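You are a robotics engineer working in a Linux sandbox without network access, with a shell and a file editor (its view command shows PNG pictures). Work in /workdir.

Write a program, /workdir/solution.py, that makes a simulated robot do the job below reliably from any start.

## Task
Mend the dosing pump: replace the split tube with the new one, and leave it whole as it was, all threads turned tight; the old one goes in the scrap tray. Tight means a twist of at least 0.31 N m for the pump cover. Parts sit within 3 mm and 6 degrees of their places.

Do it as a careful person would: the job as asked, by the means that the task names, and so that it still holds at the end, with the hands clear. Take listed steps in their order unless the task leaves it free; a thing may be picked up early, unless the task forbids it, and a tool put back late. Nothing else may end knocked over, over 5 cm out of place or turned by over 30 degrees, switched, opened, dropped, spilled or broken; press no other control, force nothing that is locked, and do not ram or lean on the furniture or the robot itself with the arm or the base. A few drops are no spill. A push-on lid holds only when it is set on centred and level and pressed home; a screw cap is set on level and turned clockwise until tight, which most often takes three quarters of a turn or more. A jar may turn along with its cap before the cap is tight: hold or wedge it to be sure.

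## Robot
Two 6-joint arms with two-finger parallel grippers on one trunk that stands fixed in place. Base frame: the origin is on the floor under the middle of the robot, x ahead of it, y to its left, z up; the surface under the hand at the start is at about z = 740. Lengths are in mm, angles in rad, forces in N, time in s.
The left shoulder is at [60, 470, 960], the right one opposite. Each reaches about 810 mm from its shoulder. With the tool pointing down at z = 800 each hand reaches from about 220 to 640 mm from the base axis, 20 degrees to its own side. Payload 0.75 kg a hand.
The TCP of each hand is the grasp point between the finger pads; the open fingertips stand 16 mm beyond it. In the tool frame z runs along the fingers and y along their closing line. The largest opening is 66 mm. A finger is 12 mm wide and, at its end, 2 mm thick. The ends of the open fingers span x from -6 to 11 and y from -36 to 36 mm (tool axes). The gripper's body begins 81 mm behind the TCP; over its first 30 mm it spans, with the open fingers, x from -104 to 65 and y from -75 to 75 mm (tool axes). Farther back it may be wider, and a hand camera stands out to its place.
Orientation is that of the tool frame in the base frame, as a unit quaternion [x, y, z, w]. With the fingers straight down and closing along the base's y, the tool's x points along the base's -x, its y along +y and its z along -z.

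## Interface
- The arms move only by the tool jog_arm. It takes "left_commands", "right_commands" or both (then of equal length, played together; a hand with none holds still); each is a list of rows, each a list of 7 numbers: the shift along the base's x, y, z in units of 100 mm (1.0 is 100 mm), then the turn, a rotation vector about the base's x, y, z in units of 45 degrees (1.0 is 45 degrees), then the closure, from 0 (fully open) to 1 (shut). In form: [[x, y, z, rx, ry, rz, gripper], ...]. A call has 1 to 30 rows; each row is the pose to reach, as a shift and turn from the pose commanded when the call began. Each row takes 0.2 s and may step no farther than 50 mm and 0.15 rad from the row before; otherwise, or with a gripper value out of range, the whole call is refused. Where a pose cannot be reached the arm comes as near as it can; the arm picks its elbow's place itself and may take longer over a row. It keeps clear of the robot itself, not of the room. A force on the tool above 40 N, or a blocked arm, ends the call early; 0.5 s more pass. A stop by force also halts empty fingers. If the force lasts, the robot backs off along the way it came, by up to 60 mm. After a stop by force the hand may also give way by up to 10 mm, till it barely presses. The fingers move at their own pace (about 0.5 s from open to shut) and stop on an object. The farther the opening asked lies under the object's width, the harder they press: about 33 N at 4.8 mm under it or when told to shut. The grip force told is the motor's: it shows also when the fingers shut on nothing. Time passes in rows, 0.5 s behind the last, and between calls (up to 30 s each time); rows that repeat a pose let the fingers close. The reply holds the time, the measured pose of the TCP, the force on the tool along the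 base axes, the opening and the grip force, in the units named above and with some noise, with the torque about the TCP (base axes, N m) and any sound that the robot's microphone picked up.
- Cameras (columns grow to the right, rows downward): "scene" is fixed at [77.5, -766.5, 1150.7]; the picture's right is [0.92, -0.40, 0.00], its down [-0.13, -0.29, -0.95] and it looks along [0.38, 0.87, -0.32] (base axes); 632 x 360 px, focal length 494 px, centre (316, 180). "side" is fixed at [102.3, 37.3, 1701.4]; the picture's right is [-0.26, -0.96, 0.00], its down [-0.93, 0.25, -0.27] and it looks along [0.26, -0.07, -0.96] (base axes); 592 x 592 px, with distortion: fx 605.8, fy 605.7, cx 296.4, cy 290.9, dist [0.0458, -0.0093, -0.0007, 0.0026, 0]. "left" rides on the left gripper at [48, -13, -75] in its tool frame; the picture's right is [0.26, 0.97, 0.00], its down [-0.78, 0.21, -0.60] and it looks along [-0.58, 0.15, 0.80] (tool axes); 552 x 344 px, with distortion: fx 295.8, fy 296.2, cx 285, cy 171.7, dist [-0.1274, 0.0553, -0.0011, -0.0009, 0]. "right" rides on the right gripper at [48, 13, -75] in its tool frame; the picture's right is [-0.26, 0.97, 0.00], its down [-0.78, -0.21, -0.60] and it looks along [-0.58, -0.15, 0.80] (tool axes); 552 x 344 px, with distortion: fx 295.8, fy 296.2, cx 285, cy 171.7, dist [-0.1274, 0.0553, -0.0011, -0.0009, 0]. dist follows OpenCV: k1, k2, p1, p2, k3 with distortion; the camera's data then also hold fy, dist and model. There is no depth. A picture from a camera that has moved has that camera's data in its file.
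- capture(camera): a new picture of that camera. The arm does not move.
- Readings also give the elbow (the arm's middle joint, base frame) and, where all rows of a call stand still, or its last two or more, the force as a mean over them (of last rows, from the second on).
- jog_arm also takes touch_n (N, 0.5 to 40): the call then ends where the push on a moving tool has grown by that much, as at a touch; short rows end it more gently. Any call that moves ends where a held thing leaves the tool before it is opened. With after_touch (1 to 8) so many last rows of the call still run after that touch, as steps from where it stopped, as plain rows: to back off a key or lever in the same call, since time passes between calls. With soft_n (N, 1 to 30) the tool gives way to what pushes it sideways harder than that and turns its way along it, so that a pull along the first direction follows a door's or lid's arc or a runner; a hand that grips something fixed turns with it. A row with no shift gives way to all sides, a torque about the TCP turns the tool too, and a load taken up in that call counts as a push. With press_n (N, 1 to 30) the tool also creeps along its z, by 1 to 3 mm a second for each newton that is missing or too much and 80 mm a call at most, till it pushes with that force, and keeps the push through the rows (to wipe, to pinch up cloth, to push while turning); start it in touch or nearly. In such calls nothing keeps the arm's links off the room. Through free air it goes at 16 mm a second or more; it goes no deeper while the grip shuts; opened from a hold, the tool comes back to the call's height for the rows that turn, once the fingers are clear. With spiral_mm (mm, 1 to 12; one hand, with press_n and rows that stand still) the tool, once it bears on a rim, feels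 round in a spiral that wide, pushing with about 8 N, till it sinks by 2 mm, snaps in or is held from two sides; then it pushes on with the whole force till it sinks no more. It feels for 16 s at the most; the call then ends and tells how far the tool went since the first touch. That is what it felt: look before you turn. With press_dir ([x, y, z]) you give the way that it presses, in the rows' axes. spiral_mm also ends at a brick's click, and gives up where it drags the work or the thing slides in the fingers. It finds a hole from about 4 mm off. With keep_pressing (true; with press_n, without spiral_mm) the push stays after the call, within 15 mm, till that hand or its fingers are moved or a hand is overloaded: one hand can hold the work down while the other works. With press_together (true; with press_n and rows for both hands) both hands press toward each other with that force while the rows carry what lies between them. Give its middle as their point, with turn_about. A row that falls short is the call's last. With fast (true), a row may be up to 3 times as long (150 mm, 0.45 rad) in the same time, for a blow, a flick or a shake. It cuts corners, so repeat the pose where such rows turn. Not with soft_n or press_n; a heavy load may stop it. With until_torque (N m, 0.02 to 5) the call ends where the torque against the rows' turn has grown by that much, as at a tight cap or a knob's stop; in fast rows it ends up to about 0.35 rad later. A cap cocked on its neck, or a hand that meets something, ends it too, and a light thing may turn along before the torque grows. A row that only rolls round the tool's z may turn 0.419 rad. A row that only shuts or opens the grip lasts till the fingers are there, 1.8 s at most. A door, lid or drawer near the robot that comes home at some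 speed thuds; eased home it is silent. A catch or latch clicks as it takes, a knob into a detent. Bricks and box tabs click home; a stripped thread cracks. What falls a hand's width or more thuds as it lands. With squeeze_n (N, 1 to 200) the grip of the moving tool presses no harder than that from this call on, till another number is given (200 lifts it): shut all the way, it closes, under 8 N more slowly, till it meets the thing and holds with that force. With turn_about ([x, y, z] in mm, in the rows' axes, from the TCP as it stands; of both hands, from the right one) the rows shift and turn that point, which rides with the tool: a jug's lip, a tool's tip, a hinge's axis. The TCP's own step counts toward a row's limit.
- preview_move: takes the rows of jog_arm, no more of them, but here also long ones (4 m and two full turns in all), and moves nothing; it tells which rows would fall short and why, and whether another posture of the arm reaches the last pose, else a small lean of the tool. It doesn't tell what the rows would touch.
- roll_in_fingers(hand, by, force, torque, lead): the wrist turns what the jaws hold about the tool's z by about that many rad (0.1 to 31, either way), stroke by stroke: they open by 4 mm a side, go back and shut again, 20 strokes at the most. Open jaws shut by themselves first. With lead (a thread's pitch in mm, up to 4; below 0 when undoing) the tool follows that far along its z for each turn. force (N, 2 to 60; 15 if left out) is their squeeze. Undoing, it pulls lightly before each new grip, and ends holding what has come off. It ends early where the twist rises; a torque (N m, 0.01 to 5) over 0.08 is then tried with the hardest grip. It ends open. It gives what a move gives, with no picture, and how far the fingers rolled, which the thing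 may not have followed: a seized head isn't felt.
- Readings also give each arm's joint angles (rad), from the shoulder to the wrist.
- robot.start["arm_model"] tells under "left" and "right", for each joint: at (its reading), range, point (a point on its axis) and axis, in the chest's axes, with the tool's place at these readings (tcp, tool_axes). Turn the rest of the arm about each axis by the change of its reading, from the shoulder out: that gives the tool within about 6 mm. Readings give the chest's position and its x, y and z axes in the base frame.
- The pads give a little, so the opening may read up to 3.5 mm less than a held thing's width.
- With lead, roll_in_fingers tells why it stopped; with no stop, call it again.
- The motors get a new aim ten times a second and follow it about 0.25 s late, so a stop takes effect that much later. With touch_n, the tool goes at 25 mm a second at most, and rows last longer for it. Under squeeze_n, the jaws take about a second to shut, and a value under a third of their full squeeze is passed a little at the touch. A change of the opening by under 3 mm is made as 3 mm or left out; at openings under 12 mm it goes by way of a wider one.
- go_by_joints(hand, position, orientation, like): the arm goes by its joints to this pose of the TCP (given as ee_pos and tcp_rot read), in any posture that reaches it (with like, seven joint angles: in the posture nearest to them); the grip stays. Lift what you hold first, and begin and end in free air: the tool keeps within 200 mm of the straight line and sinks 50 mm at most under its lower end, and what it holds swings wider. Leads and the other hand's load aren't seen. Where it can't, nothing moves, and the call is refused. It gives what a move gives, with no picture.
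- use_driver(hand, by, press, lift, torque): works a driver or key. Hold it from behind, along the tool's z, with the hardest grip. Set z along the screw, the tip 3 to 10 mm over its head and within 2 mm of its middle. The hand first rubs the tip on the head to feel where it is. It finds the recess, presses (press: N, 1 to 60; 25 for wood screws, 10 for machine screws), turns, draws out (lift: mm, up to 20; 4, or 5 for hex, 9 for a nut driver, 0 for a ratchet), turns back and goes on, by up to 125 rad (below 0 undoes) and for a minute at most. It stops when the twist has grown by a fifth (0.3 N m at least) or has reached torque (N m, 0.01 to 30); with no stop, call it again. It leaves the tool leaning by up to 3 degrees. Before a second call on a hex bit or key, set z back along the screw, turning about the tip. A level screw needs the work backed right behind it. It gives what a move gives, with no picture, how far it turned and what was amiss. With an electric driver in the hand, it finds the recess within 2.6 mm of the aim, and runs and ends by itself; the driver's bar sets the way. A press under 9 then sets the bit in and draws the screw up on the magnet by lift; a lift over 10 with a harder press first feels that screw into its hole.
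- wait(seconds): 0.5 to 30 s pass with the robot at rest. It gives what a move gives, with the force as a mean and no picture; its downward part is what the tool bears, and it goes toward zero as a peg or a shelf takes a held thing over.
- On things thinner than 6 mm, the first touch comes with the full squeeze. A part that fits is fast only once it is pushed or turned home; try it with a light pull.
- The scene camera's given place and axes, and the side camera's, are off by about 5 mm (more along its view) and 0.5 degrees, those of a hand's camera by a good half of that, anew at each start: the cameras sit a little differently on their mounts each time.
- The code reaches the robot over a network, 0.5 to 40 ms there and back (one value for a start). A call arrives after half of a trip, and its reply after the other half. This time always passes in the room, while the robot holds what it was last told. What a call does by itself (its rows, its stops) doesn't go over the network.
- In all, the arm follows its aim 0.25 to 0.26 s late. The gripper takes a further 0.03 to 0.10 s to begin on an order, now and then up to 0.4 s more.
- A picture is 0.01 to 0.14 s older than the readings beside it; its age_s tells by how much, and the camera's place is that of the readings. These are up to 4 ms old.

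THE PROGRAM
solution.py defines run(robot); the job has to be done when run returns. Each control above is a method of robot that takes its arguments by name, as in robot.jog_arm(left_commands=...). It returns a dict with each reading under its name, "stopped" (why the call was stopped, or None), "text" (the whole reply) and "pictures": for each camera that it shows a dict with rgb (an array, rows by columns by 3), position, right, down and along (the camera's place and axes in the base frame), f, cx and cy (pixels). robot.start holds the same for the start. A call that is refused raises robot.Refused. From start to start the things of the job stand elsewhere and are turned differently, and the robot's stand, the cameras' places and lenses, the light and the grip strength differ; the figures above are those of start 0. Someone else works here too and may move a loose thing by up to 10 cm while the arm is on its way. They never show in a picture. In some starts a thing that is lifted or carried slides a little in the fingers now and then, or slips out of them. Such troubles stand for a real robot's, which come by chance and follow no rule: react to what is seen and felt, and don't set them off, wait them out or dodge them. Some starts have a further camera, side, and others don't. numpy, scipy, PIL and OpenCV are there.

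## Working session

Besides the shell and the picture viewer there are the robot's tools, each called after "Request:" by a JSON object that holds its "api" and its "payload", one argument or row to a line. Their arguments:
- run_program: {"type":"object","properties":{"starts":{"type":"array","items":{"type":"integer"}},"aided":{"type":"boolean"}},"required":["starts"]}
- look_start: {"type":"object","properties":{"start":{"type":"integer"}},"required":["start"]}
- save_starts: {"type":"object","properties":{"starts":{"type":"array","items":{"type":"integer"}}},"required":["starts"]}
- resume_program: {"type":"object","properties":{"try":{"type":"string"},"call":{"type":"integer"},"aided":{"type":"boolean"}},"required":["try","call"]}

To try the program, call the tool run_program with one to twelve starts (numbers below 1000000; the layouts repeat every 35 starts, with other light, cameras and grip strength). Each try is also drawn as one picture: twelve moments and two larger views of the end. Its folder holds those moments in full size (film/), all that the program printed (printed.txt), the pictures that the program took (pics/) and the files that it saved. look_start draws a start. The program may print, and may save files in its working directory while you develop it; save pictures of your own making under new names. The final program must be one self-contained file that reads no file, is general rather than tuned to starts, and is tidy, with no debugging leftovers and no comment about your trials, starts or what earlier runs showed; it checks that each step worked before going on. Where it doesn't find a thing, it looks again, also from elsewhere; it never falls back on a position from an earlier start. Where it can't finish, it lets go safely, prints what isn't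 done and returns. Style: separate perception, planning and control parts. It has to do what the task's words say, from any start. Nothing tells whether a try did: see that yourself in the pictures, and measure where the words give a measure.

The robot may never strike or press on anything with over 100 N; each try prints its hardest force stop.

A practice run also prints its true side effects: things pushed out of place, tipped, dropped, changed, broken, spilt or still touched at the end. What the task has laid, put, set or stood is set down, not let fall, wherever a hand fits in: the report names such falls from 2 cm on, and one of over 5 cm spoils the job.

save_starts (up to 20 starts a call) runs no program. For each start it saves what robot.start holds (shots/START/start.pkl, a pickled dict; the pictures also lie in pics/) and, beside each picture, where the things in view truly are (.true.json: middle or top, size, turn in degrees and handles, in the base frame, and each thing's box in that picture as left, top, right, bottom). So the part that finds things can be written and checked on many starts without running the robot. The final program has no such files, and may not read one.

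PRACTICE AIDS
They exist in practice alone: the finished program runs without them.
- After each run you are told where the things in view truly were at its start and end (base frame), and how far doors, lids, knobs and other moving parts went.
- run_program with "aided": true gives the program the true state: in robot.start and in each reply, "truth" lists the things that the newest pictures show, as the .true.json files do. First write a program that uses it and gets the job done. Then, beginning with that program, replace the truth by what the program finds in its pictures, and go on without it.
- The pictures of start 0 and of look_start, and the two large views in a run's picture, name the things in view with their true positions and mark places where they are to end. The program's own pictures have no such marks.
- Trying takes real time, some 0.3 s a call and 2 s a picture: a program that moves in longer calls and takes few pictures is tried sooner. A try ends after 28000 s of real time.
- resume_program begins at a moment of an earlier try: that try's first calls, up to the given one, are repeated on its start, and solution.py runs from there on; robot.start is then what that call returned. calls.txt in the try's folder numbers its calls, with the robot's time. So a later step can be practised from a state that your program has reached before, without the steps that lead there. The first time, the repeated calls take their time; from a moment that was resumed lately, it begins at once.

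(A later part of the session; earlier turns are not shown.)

```bash
cd /workdir; ls; wc -l src/*; cat build.sh; cat src/0_geometry.py src/1_models.py
```

```text
__pycache__
ba.py
ba2.py
ba3.py
ba4.py
build.sh
cand.pkl
cov.py
cov2.py
cov3.py
ctl.py
dbg.py
dev.py
ds.pkl
ds.py
ed.py
ev.py
exp
f1.py
f2.py
f3.pkl
f3.py
f4.py
f5.py
f6.py
fing.py
fr.py
fr2.py
kin.py
lay.py
lg.sh
models.py
mont.py
mounts.pkl
mv.py
pf.pkl
pf.py
pics
pp.sh
prog.py
reach.py
rect.py
runs
shots
solution.py
src
st.py
start0
summ.py
t1.py
tools.py
tq.py
tri.py
tri2.py
v
views.pkl
views2.pkl
vis.py
vis_old.py
zoom.py
  188 src/0_geometry.py
   94 src/1_models.py
  377 src/2_perception.py
  212 src/3_planning.py
  202 src/4_control.py
  408 src/5_job.py
 1481 total
#!/bin/bash
# ./build.sh final | dev | truth
cd /workdir; cat src/[0-9]_*.py > prog.py
case $1 in
 final) cp prog.py solution.py;;
 dev) ( cat prog.py; echo "TRUTH_FIND=False"; cat dev.py $2 ) > solution.py;;
 truth) ( cat prog.py; echo "TRUTH_FIND=True"; cat dev.py $2 ) > solution.py;;
esac
python3 -m py_compile solution.py && python3 -c "import solution"
"""Mend the dosing pump: replace its split tube with the new one.

The cover is unscrewed and set aside with the rotor, the split tube goes into
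the scrap tray, and new tube, rotor and cover go back into the pump.

The parts are found in the hand cameras' pictures by their colours and outlines.
The arms are soft, so every close move is corrected by a new picture.

Lengths are in mm and angles in rad; a pose is a 4 x 4 matrix in the base frame.
"""
from collections import namedtuple
from itertools import product

import cv2
import numpy as np
from scipy.ndimage import binary_propagation, maximum_filter
from scipy.spatial import ConvexHull
from scipy.spatial.transform import Rotation


class Setback(Exception):
    """A step did not work out."""


# =============================================================================
# Geometry
# =============================================================================

TOOL_DOWN = np.diag([-1.0, 1.0, -1.0])


def pose(position=(0, 0, 0), rotation=None):
    m = np.eye(4)
    m[:3, 3] = position
    if rotation is not None:
        m[:3, :3] = rotation
    return m


def turn(vector):
    return Rotation.from_rotvec(vector).as_matrix()


def rotvec(m):
    return Rotation.from_matrix(m[:3, :3]).as_rotvec()


def upright(position, yaw=0.0):
    return pose(position, turn((0, 0, yaw)))


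def lifted(height, yaw=0.0):
    return upright((0, 0, height), yaw)


def moved(m, shift):
    return pose(m[:3, 3] + shift, m[:3, :3])


def pivoted(m, vector, centre):
    """The pose m turned by a rotation vector about a point."""
    rotation = turn(vector)
    return pose(centre - rotation @ centre, rotation) @ m


def inverse(m):
    return pose(-m[:3, :3].T @ m[:3, 3], m[:3, :3].T)


def rigid(m):
    """The pose without the rounding errors that build up in long products."""
    return pose(m[:3, 3], turn(rotvec(m)))


def apply(m, points):
    return np.asarray(points) @ m[:3, :3].T + m[:3, 3]


def length(v):
    return np.linalg.norm(v, axis=-1)


def unit(v):
    return np.asarray(v, float) / length(v)[..., None]


def wrap(angle):
    return (angle + np.pi) % (2 * np.pi) - np.pi


def lean_and_yaw(m):
    """Splits a rotation into a turn about the vertical and a lean that follows it."""
    axis = np.cross((0, 0, 1), m[:3, 2])
    lean = axis / max(length(axis), 1e-9) * np.arctan2(length(axis), m[2, 2])
    level = turn(-lean) @ m[:3, :3]
    return lean, np.arctan2(level[1, 0], level[0, 0])


def tilt_of(m):
    return length(lean_and_yaw(m)[0])


def yaw_of(m):
    return lean_and_yaw(m)[1]


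def facing(m, like):
    """The pose m or its half turn, whichever points more like another pose."""
    return m if m[:3, 0] @ like[:3, 0] > 0 else m @ lifted(0, np.pi)


def aim(position, yaw=0.0, lean=(0, 0, 0)):
    """A pose of the tool with the fingers pointing down."""
    return pose(position, turn(lean) @ turn((0, 0, yaw)) @ TOOL_DOWN)


def box(x, y, z, rounding=0.0):
    signs = np.array(list(product((-1, 1), repeat=3)))
    bevel = unit(list(product((0, 1), repeat=3))[1:]) - 1
    corners = np.array(list(product(x, y, z)), float)
    return np.unique((corners[:, None] + rounding * signs[:, None] * bevel).reshape(-1, 3), axis=0)


def prism(radius, z, sides, centre=(0, 0)):
    angles = (np.arange(sides) + 0.5) * 2 * np.pi / sides
    return np.array([(centre[0] + radius * np.cos(a), centre[1] + radius * np.sin(a), h)
                     for h in z for a in angles])


def hose(path, radius):
    """The straight pieces of a round hose along a level path."""
    steps = unit(np.diff(path, axis=0))
    side = unit(np.cross(np.vstack([steps[:1], steps[:-1] + steps[1:], steps[-1:]]), (0, 0, 1)))
    angles = np.linspace(0, 2 * np.pi, 12, endpoint=False)[:, None]
    rings = [point + radius * (np.cos(angles) * s + np.sin(angles) * (0, 0, 1))
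             for point, s in zip(path, side)]
    return [np.vstack(pair) for pair in zip(rings, rings[1:])]


def curved_wall(radii, z, degrees, pieces):
    angles = np.radians(np.linspace(*degrees, pieces + 1))
    return [np.array([(r * np.cos(a), r * np.sin(a), h) for a in pair for r in radii for h in z])
            for pair in zip(angles, angles[1:])]


class Shape:
    """A body made of convex solids, each given as (material, corner points).

    A glossy face mirrors its surroundings when the cosine of the view on it is below gloss; it then counts as unseen.
    """

    def __init__(self, solids, gloss=0.0):
        self.gloss = gloss
        self.materials = np.array([material for material, _ in solids])
        self.points = np.vstack([points for _, points in solids])
        self.centres = np.array([points.mean(0) for _, points in solids])
        self.radii = [length(points - points.mean(0)).max() for _, points in solids]
        self.faces, edges = [], []
        for index, (_, points) in enumerate(solids):
            hull = ConvexHull(points)
            self.faces.append(np.unique(hull.equations.round(5), axis=0))
            normal = hull.equations[:, :3]
            for face, corner in product(range(len(normal)), range(3)):
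                other = hull.neighbors[face, corner]
                if other > face and normal[face] @ normal[other] < 0.99999:
                    ends = points[np.delete(hull.simplices[face], corner)]
                    edges.append((ends, normal[[face, other]], index))
        self.edge_ends, self.edge_normals, self.edge_solid = map(np.array, zip(*edges))

    def cast(self, origin, rays):
        """How far along each ray the body is met, and in which material."""
        depth, material = np.full(len(rays), np.inf), np.zeros(len(rays), int)
        squares = (rays * rays).sum(1)
        for faces, centre, radius, stuff in zip(self.faces, self.centres - origin, self.radii, self.materials):
            near = np.flatnonzero((rays @ centre) ** 2 >= (centre @ centre - radius ** 2) * squares)
            if len(near):
                slope = rays[near] @ faces[:, :3].T
                reach = -(faces[:, :3] @ origin + faces[:, 3]) / np.where(np.abs(slope) < 1e-12, 1e-12, slope)
                entry = np.arange(len(near)), np.where(slope < 0, reach, -np.inf).argmax(1)
                enter = reach[entry].clip(0)
                hit = (enter < np.where(slope >= 0, reach, np.inf).min(1)) & (enter < depth[near])
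                hit &= slope[entry] ** 2 >= self.gloss ** 2 * squares[near]
                depth[near[hit]], material[near[hit]] = enter[hit], stuff
        return depth, material

    def clearance(self, points):
        """About how near the nearest of the points comes to the body."""
        return min((points @ faces[:, :3].T + faces[:, 3]).max(1).min() for faces in self.faces)


# =============================================================================
# The parts and the hand
# =============================================================================
# The pump's frame lies on top of its body, in the middle of the ring; the tube's
# block points along -y. A part that sits in its place has this same frame.

TABLE_Z, TRAY_Z, PUMP_Z = 740.0, 745.0, 807.0
PITCH, THREAD_TURN = 4.0, 2 * np.pi
THREAD_START = 4.0      # height of the cover when it lies loose on its thread
FULL_OPENING = 66.0

WHITE, GREY, BLACK, FINGER, BROWN, CREAM, YELLOW, BLUE, STEEL, RED = range(10)
COLOURS = np.array([(0.92, 0.92, 0.92), (0.56, 0.575, 0.61), (0.21, 0.215, 0.225), (0.11, 0.11, 0.11),
                    (0.5, 0.37, 0.26), (0.91, 0.885, 0.77), (0.82, 0.7, 0.27), (0.18, 0.33, 0.63),
                    (0.65, 0.68, 0.7), (0.83, 0.23, 0.2)])


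class Part:
    """A thing of the job.

    foot: height of its underside in its own frame.
    twofold: whether it looks the same after a half turn.
    blur: how far its edges may seem to lie off its outline (px).
    handle, grips: where the fingers take it, and the hand's yaws there (degrees; at 0 they close along y).
    width, opening: its thickness there, and how far the fingers open for it.
    """

    def __init__(self, name, solids, foot=0.0, twofold=False, gloss=0.0, blur=0.6,
                 handle=(0, 0, 0), grips=(0, 180), width=0.0, opening=FULL_OPENING):
        self.name, self.shape, self.foot, self.twofold = name, Shape(solids, gloss), foot, twofold
        self.blur = blur
        self.handle, self.grips, self.width, self.opening = np.array(handle, float), np.radians(grips), width, opening
        self.middle = (self.shape.points.min(0) + self.shape.points.max(0)) / 2


def pump_solids():
    ring = curved_wall((37, 43.1), (0, 25.7), (-40.5, 220.5), 20)
    divider = box((-9.7, 9.7), (-42, -36.4), (0, 25.7))
    guides = [box(x, (-82, -60.5), (0, 8)) for x in ((31.5, 35.8), (-35.8, -31.5))]
    return ([(GREY, box((-65, 65), (-87.5, 57.5), (-60, 0), 4.3)),
             (STEEL, box((-3.4, 3.4), (-3.4, 3.4), (18.5, 19)))]
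            + [(BLACK, solid) for solid in ring + [divider] + guides])


def tube_solids(material):
    loop = [(29.7 * np.cos(a), 29.7 * np.sin(a)) for a in np.radians(np.linspace(-38.1, 218.1, 19))]
    path = np.array([(x, y, 5.4) for x, y in [(21, -64.5), (21, -26)] + loop + [(-21, -26), (-21, -64.5)]])
    block = box((-30, 30), (-79, -64.5), (0, 32.2), 2)
    return [(material, solid) for solid in [block] + hose(path, 5)]


def rotor_solids():
    pins = [(STEEL, prism(2.5, (18, 18.3), 12, (x, 0))) for x in (-18, 18)]
    return [(YELLOW, prism(31.8, (14.5, 18), 40)), (YELLOW, prism(10.7, (18, 36), 10))] + pins


def scrap_tray_solids():
    sides = [box(x, (-105, 105), (0, 30)) for x in ((-57.5, -54.5), (54.5, 57.5))]
    ends = [box((-57.5, 57.5), y, (0, 30)) for y in ((-105, -102), (102, 105))]
    return [(RED, solid) for solid in [box((-57.5, 57.5), (-105, 105), (0, 4))] + sides + ends]


PUMP = Part("pump", pump_solids(), foot=TRAY_Z - PUMP_Z)
SCRAP_TRAY = Part("scrap tray", scrap_tray_solids(), twofold=True)
OLD_TUBE = Part("split tube", tube_solids(BROWN), handle=(0, -71.75, 26), width=14, opening=34)
NEW_TUBE = Part("new tube", tube_solids(CREAM), handle=(0, -71.75, 26), width=14, opening=34)
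# The rotor's knob has ten flats; the fingers take two of them.
ROTOR = Part("rotor", rotor_solids(), twofold=True,
             handle=(0, 0, 37), grips=(-18, 18, 162, 198), width=20, opening=38)
# The cover is clear, so only its blue wing is modelled.
COVER = Part("cover", [(BLUE, box((-30, 30), (-5.5, 5.5), (43.5, 66), 2.4))],
             foot=19, twofold=True, gloss=0.28, blur=2.5, handle=(0, 0, 64), width=11, opening=40)

# One finger in the tool's frame, measured from its pad.
BLADE = np.array([(-0.85, 0.06, 16.1), (9.1, 0.06, 16.1), (-0.85, 1.92, 16.1), (9.1, 1.92, 16.1),
                  (-21.05, 5.63, -40), (20.25, 13.6, -40), (-21.05, 25, -40), (20.25, 26.45, -40)])
KNUCKLE = np.array([(x, y, z) for y in (9, 25) for x, z in
                    ((14, -30), (21, -37), (28, -45), (30, -52), (27, -60), (20, -72), (-10, -72), (-10, -36))]
                   + [(-25, 6, -42), (-25, 8, -72), (8, 5.5, -40)])
BLADES = {side: Shape([(FINGER, BLADE * (1, side, 1))]) for side in (1, -1)}
KNUCKLES = {side: Shape([(FINGER, KNUCKLE * (1, side, 1))]) for side in (1, -1)}
GRIPPER_BODY = np.array(list(product(np.linspace(-104, 65, 12), np.linspace(-75, 75, 11), (-81, -111))))


def placed_fingers(shapes, tool, opening):
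    return [(shape, tool @ pose((0, side * opening / 2, 0))) for side, shape in shapes.items()]


def hand_points(opening):
    """Points on the fingers and on the gripper's body, in the tool's frame."""
    finger = np.vstack([np.linspace(BLADE[:4], BLADE[4:], 6).reshape(-1, 3), KNUCKLE]) + (0, opening / 2, 0)
    return np.vstack([finger, finger * (1, -1, 1), GRIPPER_BODY])
```

```bash
cd /workdir; cat src/2_perception.py
```

```text
# =============================================================================
# Perception
# =============================================================================

def tints(shades):
    return shades[..., 1:] / (shades[..., :1] + 0.15)


# A shade is: brightness, yellow against blue, red against green.
OPPONENT = np.array([(1 / 3, 1 / 3, 1 / 3), (0.5, 0.5, -1), (1, -1, 0)])
SHADES = COLOURS @ OPPONENT.T
TINTS = tints(SHADES)

# How an outline is fitted: how far edges are sought in each round (px), and
# how far the pose is expected to be off (x, y, z and the turns about them).
Search = namedtuple("Search", "reaches spread")
WIDE = Search((22, 15, 10, 7, 5, 3, 2.5), (30, 30, 30, 0.05, 0.05, 0.15))
ASKEW = Search(WIDE.reaches, (30, 30, 30, 0.2, 0.2, 0.15))
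NEAR = Search((10, 7, 5, 3, 2.5), (3, 3, 3, 0.006, 0.006, 0.03))
STEADY = Search(NEAR.reaches, (3, 3, 0.5, 0.003, 0.003, 0.02))
LEVEL = Search(WIDE.reaches, (30, 30, 10, 0.005, 0.005, 0.15))
HUNG = Search((14, 10, 7, 4, 3), (1, 1, 1, 0.03, 0.05, 0.1))
HELD = Search((26, 18, 12, 8, 5, 3, 2.5), (8, 0.7, 8, 0.01, 0.12, 0.02))
HELD_FAST = Search(HELD.reaches, (8, 0.7, 8, 0.005, 0.005, 0.02))

# The grid on which the table is searched.
CELL = 3.0
TW=[0.15]
TABLE_GRID = np.stack(np.meshgrid(np.arange(150, 720, CELL), np.arange(-570, 570, CELL)), -1)
YAWS = np.radians(np.arange(0, 360, 9))

Outline = namedtuple("Outline", "points normals inner outer")
Fit = namedtuple("Fit", "pose edges share colour")


class Picture:
    """A picture freed of its colour cast, with its camera and the fingers in it."""

    def __init__(self, data, camera=None, fingers=()):
        self.camera, self.fingers = camera, list(fingers)
        self.focal = np.array([data["f"], data.get("fy", data["f"])])
        self.centre = np.array([data["cx"], data["cy"]])
        self.distortion = np.array(data.get("dist", np.zeros(5)), float)
        rgb = np.asarray(data["rgb"], np.float32)
        self.size = np.array(rgb.shape[1::-1])
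        smooth = cv2.GaussianBlur(rgb, (0, 0), 1.2)[::2, ::2].reshape(-1, 3)
        low, high = smooth.min(1), smooth.max(1)
        greys = smooth[(low > 45) & (high < 248) & (low > 0.68 * high)]
        cast = np.ones(3)
        if len(greys) > 100:
            greys = greys[greys.mean(1) >= np.median(greys.mean(1))]
            cast = np.median(greys / greys.mean(1, keepdims=True), axis=0)
        white = np.percentile(smooth.mean(1), 93) + 1
        self.shades = (np.minimum(rgb / cast, 255 / cast.max()) / white @ OPPONENT.T).astype(np.float32)
        self.uncovered = np.ones(rgb.shape[:2], np.float32)
        for shape, m in self.fingers:
            self.cover(shape, m)

    def cover(self, shape, m):
        """Marks the pixels that a convex body hides."""
        corners = self.pixels(flat(apply(m, shape.points))).clip(-3000, 3000).astype(np.int32)
        cv2.fillConvexPoly(self.uncovered, cv2.convexHull(corners), 0)

    def pixels(self, xy):
        """Where points of the plane at depth 1 appear."""
        x, y = xy[..., 0], xy[..., 1]
        k1, k2, p1, p2, k3 = self.distortion
        r2 = np.minimum(x * x + y * y, 2.5)
        radial = 1 + r2 * (k1 + r2 * (k2 + r2 * k3))
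        bent = np.stack([x * radial + 2 * p1 * x * y + p2 * (r2 + 2 * x * x),
                         y * radial + 2 * p2 * x * y + p1 * (r2 + 2 * y * y)], -1)
        return bent * self.focal + self.centre

    def contains(self, xy):
        pixels = self.pixels(xy)
        return ((pixels > 4) & (pixels < self.size - 5)).all(-1)

    def sample(self, image, xy):
        pixels = self.pixels(xy).astype(np.float32)
        return cv2.remap(image, pixels[..., 0], pixels[..., 1], cv2.INTER_LINEAR,
                         borderMode=cv2.BORDER_REPLICATE)

    def read(self, image, points):
        """An image's values at a grid of points in the base frame; 0 where they are hidden."""
        xy = flat(apply(inverse(self.camera), points))
        return self.sample(np.float32(image * self.uncovered), xy) * self.contains(xy)

    def shows(self, part, m):
        """Whether most of a part would be in view."""
        low, high = part.shape.points.min(0), part.shape.points.max(0)
        lattice = np.array(list(product(*np.linspace(low, high, 5).T)))
        return self.read(1, apply(m, lattice)[None]).mean() > 0.7


def likeness(shades, material):
    """How much shades look like a material, from 0 to 1."""
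    light = (shades[..., 0] - SHADES[material, 0]) / (0.1 + 0.2 * SHADES[material, 0])
    tint = length(tints(shades) - TINTS[material]) / (0.035 + 0.25 * length(TINTS[material]))
    return np.exp(-0.5 * (light ** 2 + tint ** 2))


def flat(points):
    """Points in the camera's frame, projected on the plane at depth 1."""
    return points[..., :2] / np.maximum(points[..., 2:], 1e-3)


def render(bodies, xy):
    """Depth and material seen along rays; bodies are (shape, pose in the camera's frame)."""
    rays = np.c_[xy, np.ones(len(xy))]
    depth, material = np.full(len(rays), np.inf), np.full(len(rays), WHITE)
    for shape, m in bodies:
        back = inverse(m)
        reach, stuff = shape.cast(back[:3, 3], rays @ back[:3, :3].T)
        nearer = reach < depth
        depth[nearer], material[nearer] = reach[nearer], stuff[nearer]
    return depth, material


def silhouette(picture, shape, m):
    """Points every few pixels round each solid of a shape, with outward normals and materials."""
    sight = unit(inverse(m)[:3, 3] - shape.edge_ends.mean(1))
    front = np.einsum("efk,ek->ef", shape.edge_normals, sight) > shape.gloss
    ends = apply(m, shape.edge_ends)
    rim = (front[:, 0] != front[:, 1]) & (ends[..., 2] > 8).all(1)
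    a, b, solid = ends[rim, 0], ends[rim, 1], shape.edge_solid[rim]
    along = flat(b) - flat(a)
    size = length(along) * picture.focal[0] + 1e-9
    marks = np.arange(1.5, size.sum(), 3.0)
    edge = np.searchsorted(np.cumsum(size), marks)
    t = 1 - (np.cumsum(size)[edge] - marks) / size[edge]
    a, b, solid = a[edge], b[edge], solid[edge]
    t = t * a[:, 2] / (t * a[:, 2] + (1 - t) * b[:, 2])
    points = a + t[:, None] * (b - a)
    normals = unit(along[edge, ::-1] * (1, -1))
    normals *= np.sign(((flat(points) - flat(apply(m, shape.centres[solid]))) * normals).sum(1))[:, None]
    shown = picture.contains(flat(points))
    return points[shown], normals[shown], shape.materials[solid[shown]]


def visible_outline(picture, bodies, others):
    """The part of the bodies' outline that is in view and has another material beside it."""
    points, normals, inner = map(np.concatenate, zip(*(silhouette(picture, *body) for body in bodies)))
    beside = np.vstack([flat(points) + normals * step / picture.focal[0] for step in (-3, -0.3, 1, 3)])
    depth, material = (values.reshape(4, -1) for values in render(bodies + others, beside))
    keep = (material[1] == inner) & (depth[1] > points[:, 2] - 6)
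    keep &= (material[2] != inner) & (depth[2] > points[:, 2] - 4) & (material[3] == material[2])
    keep &= (inner == FINGER) | ((material[0] != FINGER) & (material[2] != FINGER))
    return Outline(points[keep], normals[keep], inner[keep], material[2, keep])


def find_edges(picture, outline, reach):
    """How far outside each point of an outline the picture has a fitting edge (px), and how clearly."""
    steps = np.arange(-reach - 1.5, reach + 1.6, 0.5)
    across = flat(outline.points)[:, None] + steps[:, None] * outline.normals[:, None] / picture.focal[0]
    along = outline.normals[:, None, ::-1] * (1, -1) / picture.focal[0]
    profile = sum(picture.sample(picture.shades, across + k * along) for k in (-1, 0, 1)) / 3
    change = (profile[:, :-4] + profile[:, 1:-3] - profile[:, 3:-1] - profile[:, 4:]) / 2
    level = (profile[:, :-4, 0] + profile[:, 4:, 0]) / 2 + 0.15
    tint = TINTS[outline.inner] - TINTS[outline.outer]
    contrast = length(tint)[:, None]
    colour = np.einsum("ijk,ik->ij", change[..., 1:], tint / np.maximum(contrast, 0.18) ** 2)
    light = change[..., 0] * np.sign(SHADES[outline.inner, :1] - SHADES[outline.outer, :1])
    strength = (colour + np.maximum(light, -0.6 * light) * np.where(contrast > 0.1, 0.5, 1)) / level
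    own = TINTS[outline.inner][:, None]
    strength *= np.exp(-0.5 * (length(tints(profile[:, :-4]) - own) / (TW[0] + 0.4 * length(own))) ** 2)
    steps = steps[3:-3]
    before, here, after = strength[:, :-2], strength[:, 1:-1], strength[:, 2:]
    peaks = np.where((here >= before) & (here > after), here, 0)
    best = np.arange(len(peaks)), (peaks * np.exp(-0.5 * (steps / (0.9 * reach)) ** 2)).argmax(1)
    bend = np.minimum(before[best] - 2 * here[best] + after[best], -1e-6)
    offsets = steps[best[1]] + 0.25 * np.clip((before[best] - after[best]) / bend, -2, 2)
    return offsets, np.clip((peaks[best] - 0.04) / 0.2, 0, 1)


def fit_outline(picture, group, guess, others, search, frame=None, blur=0.6):
    """Moves a group of (shape, offset) from a guessed pose till its outline lies on the picture's edges.

    All poses are in the camera's frame; the search's spread counts along and about the given frame.
    blur is how far a true edge may lie off the outline (px).
    """
    frame = guess if frame is None else frame
    prior = np.diag(1 / np.square(search.spread))
    shift, m = np.zeros(6), guess
    for reach in search.reaches:
        outline = visible_outline(picture, [(shape, m @ offset) for shape, offset in group], others)
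        if len(outline.points) < 15:
            return Fit(m, 0, 0.0, 0.0)
        offsets, clarity = find_edges(picture, outline, reach)
        slope = np.c_[outline.normals, -(outline.normals * flat(outline.points)).sum(1)]
        slope *= picture.focal[0] / outline.points[:, 2:]
        lever = np.cross(outline.points - apply(frame, shift[:3]), slope)
        jacobian = np.c_[slope @ frame[:3, :3], lever @ frame[:3, :3]]
        step = np.zeros(6)
        for scale in np.geomspace(reach, max(blur, reach / 5), 8):
            weights = clarity / (1 + ((offsets - jacobian @ step) / scale) ** 2) ** 2 * (1.25 / reach) ** 2
            step = np.linalg.solve(jacobian.T * weights @ jacobian + prior,
                                   jacobian.T * weights @ offsets - prior @ shift)
        shift += step
        m = frame @ pose(shift[:3], turn(shift[3:])) @ inverse(frame) @ guess
    matched = (np.abs(offsets - jacobian @ step) < blur + 0.6) & (clarity > 0.2)
    inside = flat(outline.points) + (jacobian @ step - 2.5)[:, None] * outline.normals / picture.focal[0]
    colour = likeness(picture.sample(picture.shades, inside[None])[0], outline.inner)
    return Fit(m, len(matched), matched.mean(), colour.mean())


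def table_grid(height):
    return np.dstack([TABLE_GRID, np.full(TABLE_GRID.shape[:2], height)])


def top_view(group):
    """A group's surface from above, as layers of (material, height, mask that sets it against its surround)."""
    steps = np.arange(-40, 41) * CELL
    above = pose((0, 0, 1e4), np.diag([1.0, -1.0, -1.0]))
    rays = np.stack(np.meshgrid(steps, -steps), -1).reshape(-1, 2) / 1e4
    depth, material = (values.reshape(81, 81) for values in render([(s, above @ m) for s, m in group], rays))
    layers = []
    for stuff, storey in product(set(material.flat) - {WHITE}, range(6)):
        cells = (material == stuff) & (np.round((1e4 - depth) / 14) == storey)
        beside = (cv2.dilate(np.uint8(cells), np.ones((7, 7))) > 0) & (material != stuff)
        if cells.sum() > 25:
            layers.append((stuff, 1e4 - np.median(depth[cells]), cells / cells.sum() - beside / max(beside.sum(), 1)))
    return layers


def match_colours(picture, group, height):
    """The few upright poses at a height where the picture has most nearly the colours of a group."""
    shades = cv2.GaussianBlur(picture.shades, (0, 0), 1.0)
    scores = np.zeros(YAWS.shape + TABLE_GRID.shape[:2], np.float32)
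    for material, above, mask in top_view(group):
        plan = picture.read(likeness(shades, material), table_grid(height + above))
        for score, yaw in zip(scores, YAWS):
            turned = cv2.warpAffine(mask, cv2.getRotationMatrix2D((40, 40), -np.degrees(yaw), 1), mask.shape)
            score += cv2.filter2D(plan, -1, turned, borderType=cv2.BORDER_CONSTANT)
    peaks = np.argwhere((scores == maximum_filter(scores, (5, 15, 15), mode="wrap")) & (scores > 0.6 * scores.max()))
    peaks = sorted(peaks, key=lambda peak: -scores[tuple(peak)])[:6]
    return [upright((*TABLE_GRID[row, column], height), YAWS[yaw]) for yaw, row, column in peaks]


def bare_table(picture):
    """The cells of the table's grid in which the picture shows neither edges nor colour."""
    shades = cv2.GaussianBlur(picture.shades, (0, 0), 1.2)
    slope = np.hypot(*np.gradient(np.log(shades[..., 0] + 0.15)))
    coloured = length(tints(shades)) > 0.15
    busy = binary_propagation(coloured | (slope > 0.07), mask=coloured | (slope > 0.028))
    return picture.read(cv2.erode(np.uint8(~busy), np.ones((3, 3))), table_grid(TABLE_Z + 3)) > 0.9


def calibrate_mount(data, nominal, opening):
    """The hand camera's pose in the tool's frame, from how it sees the fingers."""
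    picture, tool = Picture(data), inverse(nominal)
    blades = placed_fingers(BLADES, np.eye(4), opening)
    for reaches in ((30, 24, 18, 12), (8, 5, 3, 3)):
        search = Search(reaches, (4, 4, 4, 0.006, 0.006, 0.006))
        fit = fit_outline(picture, blades, tool, placed_fingers(KNUCKLES, tool, opening), search)
        tool = fit.pose
    return inverse(tool) if fit.share > 0.4 else nominal


def turned_to_pins(picture, rotor, others):
    """The rotor's pose turned about its axis so that its two pins lie on the pale spots of the disc."""
    angles = np.radians(np.arange(-90, 270, 3))
    circle = apply(rotor, np.c_[18 * np.cos(angles), 18 * np.sin(angles), np.full(len(angles), 18.3)])
    shown = picture.contains(flat(circle))
    shown &= render([(ROTOR.shape, rotor)] + others, flat(circle))[0] > circle[:, 2] - 2
    shades = picture.sample(picture.shades, flat(circle)[None])[0]
    yellow = np.where(shown, tints(shades)[:, 0], 0)
    pale = np.where(shown, np.minimum(np.roll(yellow, 5), np.roll(yellow, -5)) - yellow, 0).clip(0)
    score = (pale + np.roll(pale, 1) + np.roll(pale, -1)).reshape(2, -1).sum(0)
    return rotor @ lifted(0, angles[score.argmax()]) if score.max() > 0.25 else rotor


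class Scene:
    """Where the parts were last seen. The mounted ones sit in the pump and move with it."""

    def __init__(self):
        self.poses = {}
        self.mounted = [OLD_TUBE, ROTOR, COVER]

    def group(self, part):
        """The parts that move with a part, with their poses in its frame."""
        members = [part] + (self.mounted if part is PUMP else [])
        return {member: inverse(self.poses[part]) @ self.poses[member] if part in self.poses else np.eye(4)
                for member in members}

    def put(self, part, m):
        self.poses.update({member: rigid(m @ offset) for member, offset in self.group(part).items()})

    def unmount(self, *parts):
        self.mounted = [part for part in self.mounted if part not in parts]

    def in_pump(self, part):
        return inverse(self.poses[PUMP]) @ self.poses[part]

    def is_on_pump(self, part):
        x, y, z = self.in_pump(part)[:3, 3]
        return np.hypot(x, y) < 10 and abs(z) < 25

    def is_scrapped(self, part):
        points = apply(inverse(self.poses[SCRAP_TRAY]) @ self.poses[part], part.shape.points)
        return (np.abs(points) < SCRAP_TRAY.shape.points.max(0) + (3, 3, 20)).all()

    def top(self, without):
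        return max(apply(m, part.shape.points)[:, 2].max() for part, m in self.poses.items() if part is not without)

    def fit(self, picture, part, guess, search, frame=None):
        view, group = inverse(picture.camera), self.group(part)
        others = picture.fingers + [(other.shape, view @ m) for other, m in self.poses.items() if other not in group]
        if part is PUMP and COVER in group:
            others.append((COVER.shape, view @ guess @ group.pop(COVER)))
        bodies = [(member.shape, offset) for member, offset in group.items()]
        frame = view @ (guess if frame is None else frame)
        fit = fit_outline(picture, bodies, view @ guess, others, search, frame, part.blur)
        if part is ROTOR:
            fit = fit_outline(picture, bodies, turned_to_pins(picture, fit.pose, others), others, NEAR)
        return fit._replace(pose=picture.camera @ fit.pose)

    def accept(self, part, fits, share=0.45):
        """Takes the first fit that shows the part, or a later one that is clearly better."""
        fits = [fit for fit in fits if fit.edges >= 30 and fit.share > share and fit.colour > 0.12]
        if fits:
            m = max(fits, key=lambda fit: fit.share + 0.3 * fit.colour + 0.08 * (fit is fits[0])).pose
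            self.put(part, facing(m, self.poses.get(part, m)) if part.twofold else m)
        return bool(fits)

    def fits_near(self, picture, part, guess):
        if part in (PUMP, SCRAP_TRAY):
            return [self.fit(picture, part, guess, WIDE)]
        level = pivoted(guess, -lean_and_yaw(guess)[0], apply(guess, part.middle))
        return [self.fit(picture, part, level, LEVEL), self.fit(picture, part, guess, ASKEW)]

    def fits_anywhere(self, picture, part):
        group = [(member.shape, offset) for member, offset in self.group(part).items()]
        heights = [TRAY_Z - part.foot]
        if part in self.poses and self.poses[part][2, 3] > heights[0] + 30:
            heights.append(PUMP_Z + 5)
        guesses = [guess for height in heights for guess in match_colours(picture, group, height)]
        fits = [fit for guess in guesses if picture.shows(part, guess) for fit in self.fits_near(picture, part, guess)]
        return [fit for fit in fits if fit.share > 0.52]

    def find(self, picture, part):
        """Seeks a part where it was last seen, and in the whole picture unless it plainly is there."""
        fits = self.fits_near(picture, part, self.poses[part]) if part in self.poses else []
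        if not any(fit.share > 0.72 and fit.edges > 50 and fit.colour > 0.25 for fit in fits):
            fits += self.fits_anywhere(picture, part)
        return self.accept(part, fits)

    def refine(self, picture, part):
        """Measures a part that was just seen from about the same place."""
        fits = [self.fit(picture, part, self.poses[part], NEAR)]
        if fits[0].share < 0.6:
            fits += self.fits_near(picture, part, self.poses[part])
        return self.accept(part, fits)

    def refine_pump(self, picture):
        """Measures the pump under a held part, which hides much of it."""
        return self.accept(PUMP, [self.fit(picture, PUMP, self.poses[PUMP], STEADY)], share=0.33)

    def refine_held(self, picture, part, tool):
        """Measures a part in the fingers. The narrow wing shows only large tilts of the cover."""
        searches = (HELD_FAST, HELD) if part is COVER else (HELD,)
        return self.accept(part, [self.fit(picture, part, self.poses[part], search, tool) for search in searches])

    def hangs_on_rotor(self, picture, tube):
        """Whether the tube is seen under the raised rotor rather than down in the pump."""
        up = self.fit(picture, tube, facing(self.poses[ROTOR], self.poses[PUMP]), HUNG)
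        down = self.fit(picture, tube, self.poses[PUMP] @ lifted(2), HUNG)
        return up.share * up.colour > down.share * down.colour

    def room(self, picture):
        """How far each cell of the table's grid lies from all that is seen or known to be there."""
        bare = np.uint8(bare_table(picture))
        for part, m in self.poses.items():
            cells = (apply(m, part.shape.points)[:, :2] - TABLE_GRID[0, 0]) / CELL
            cv2.fillConvexPoly(bare, cv2.convexHull(np.int32(cells.round())), 0)
        return cv2.distanceTransform(np.pad(bare, 1), cv2.DIST_L2, 5)[1:-1, 1:-1] * CELL
```

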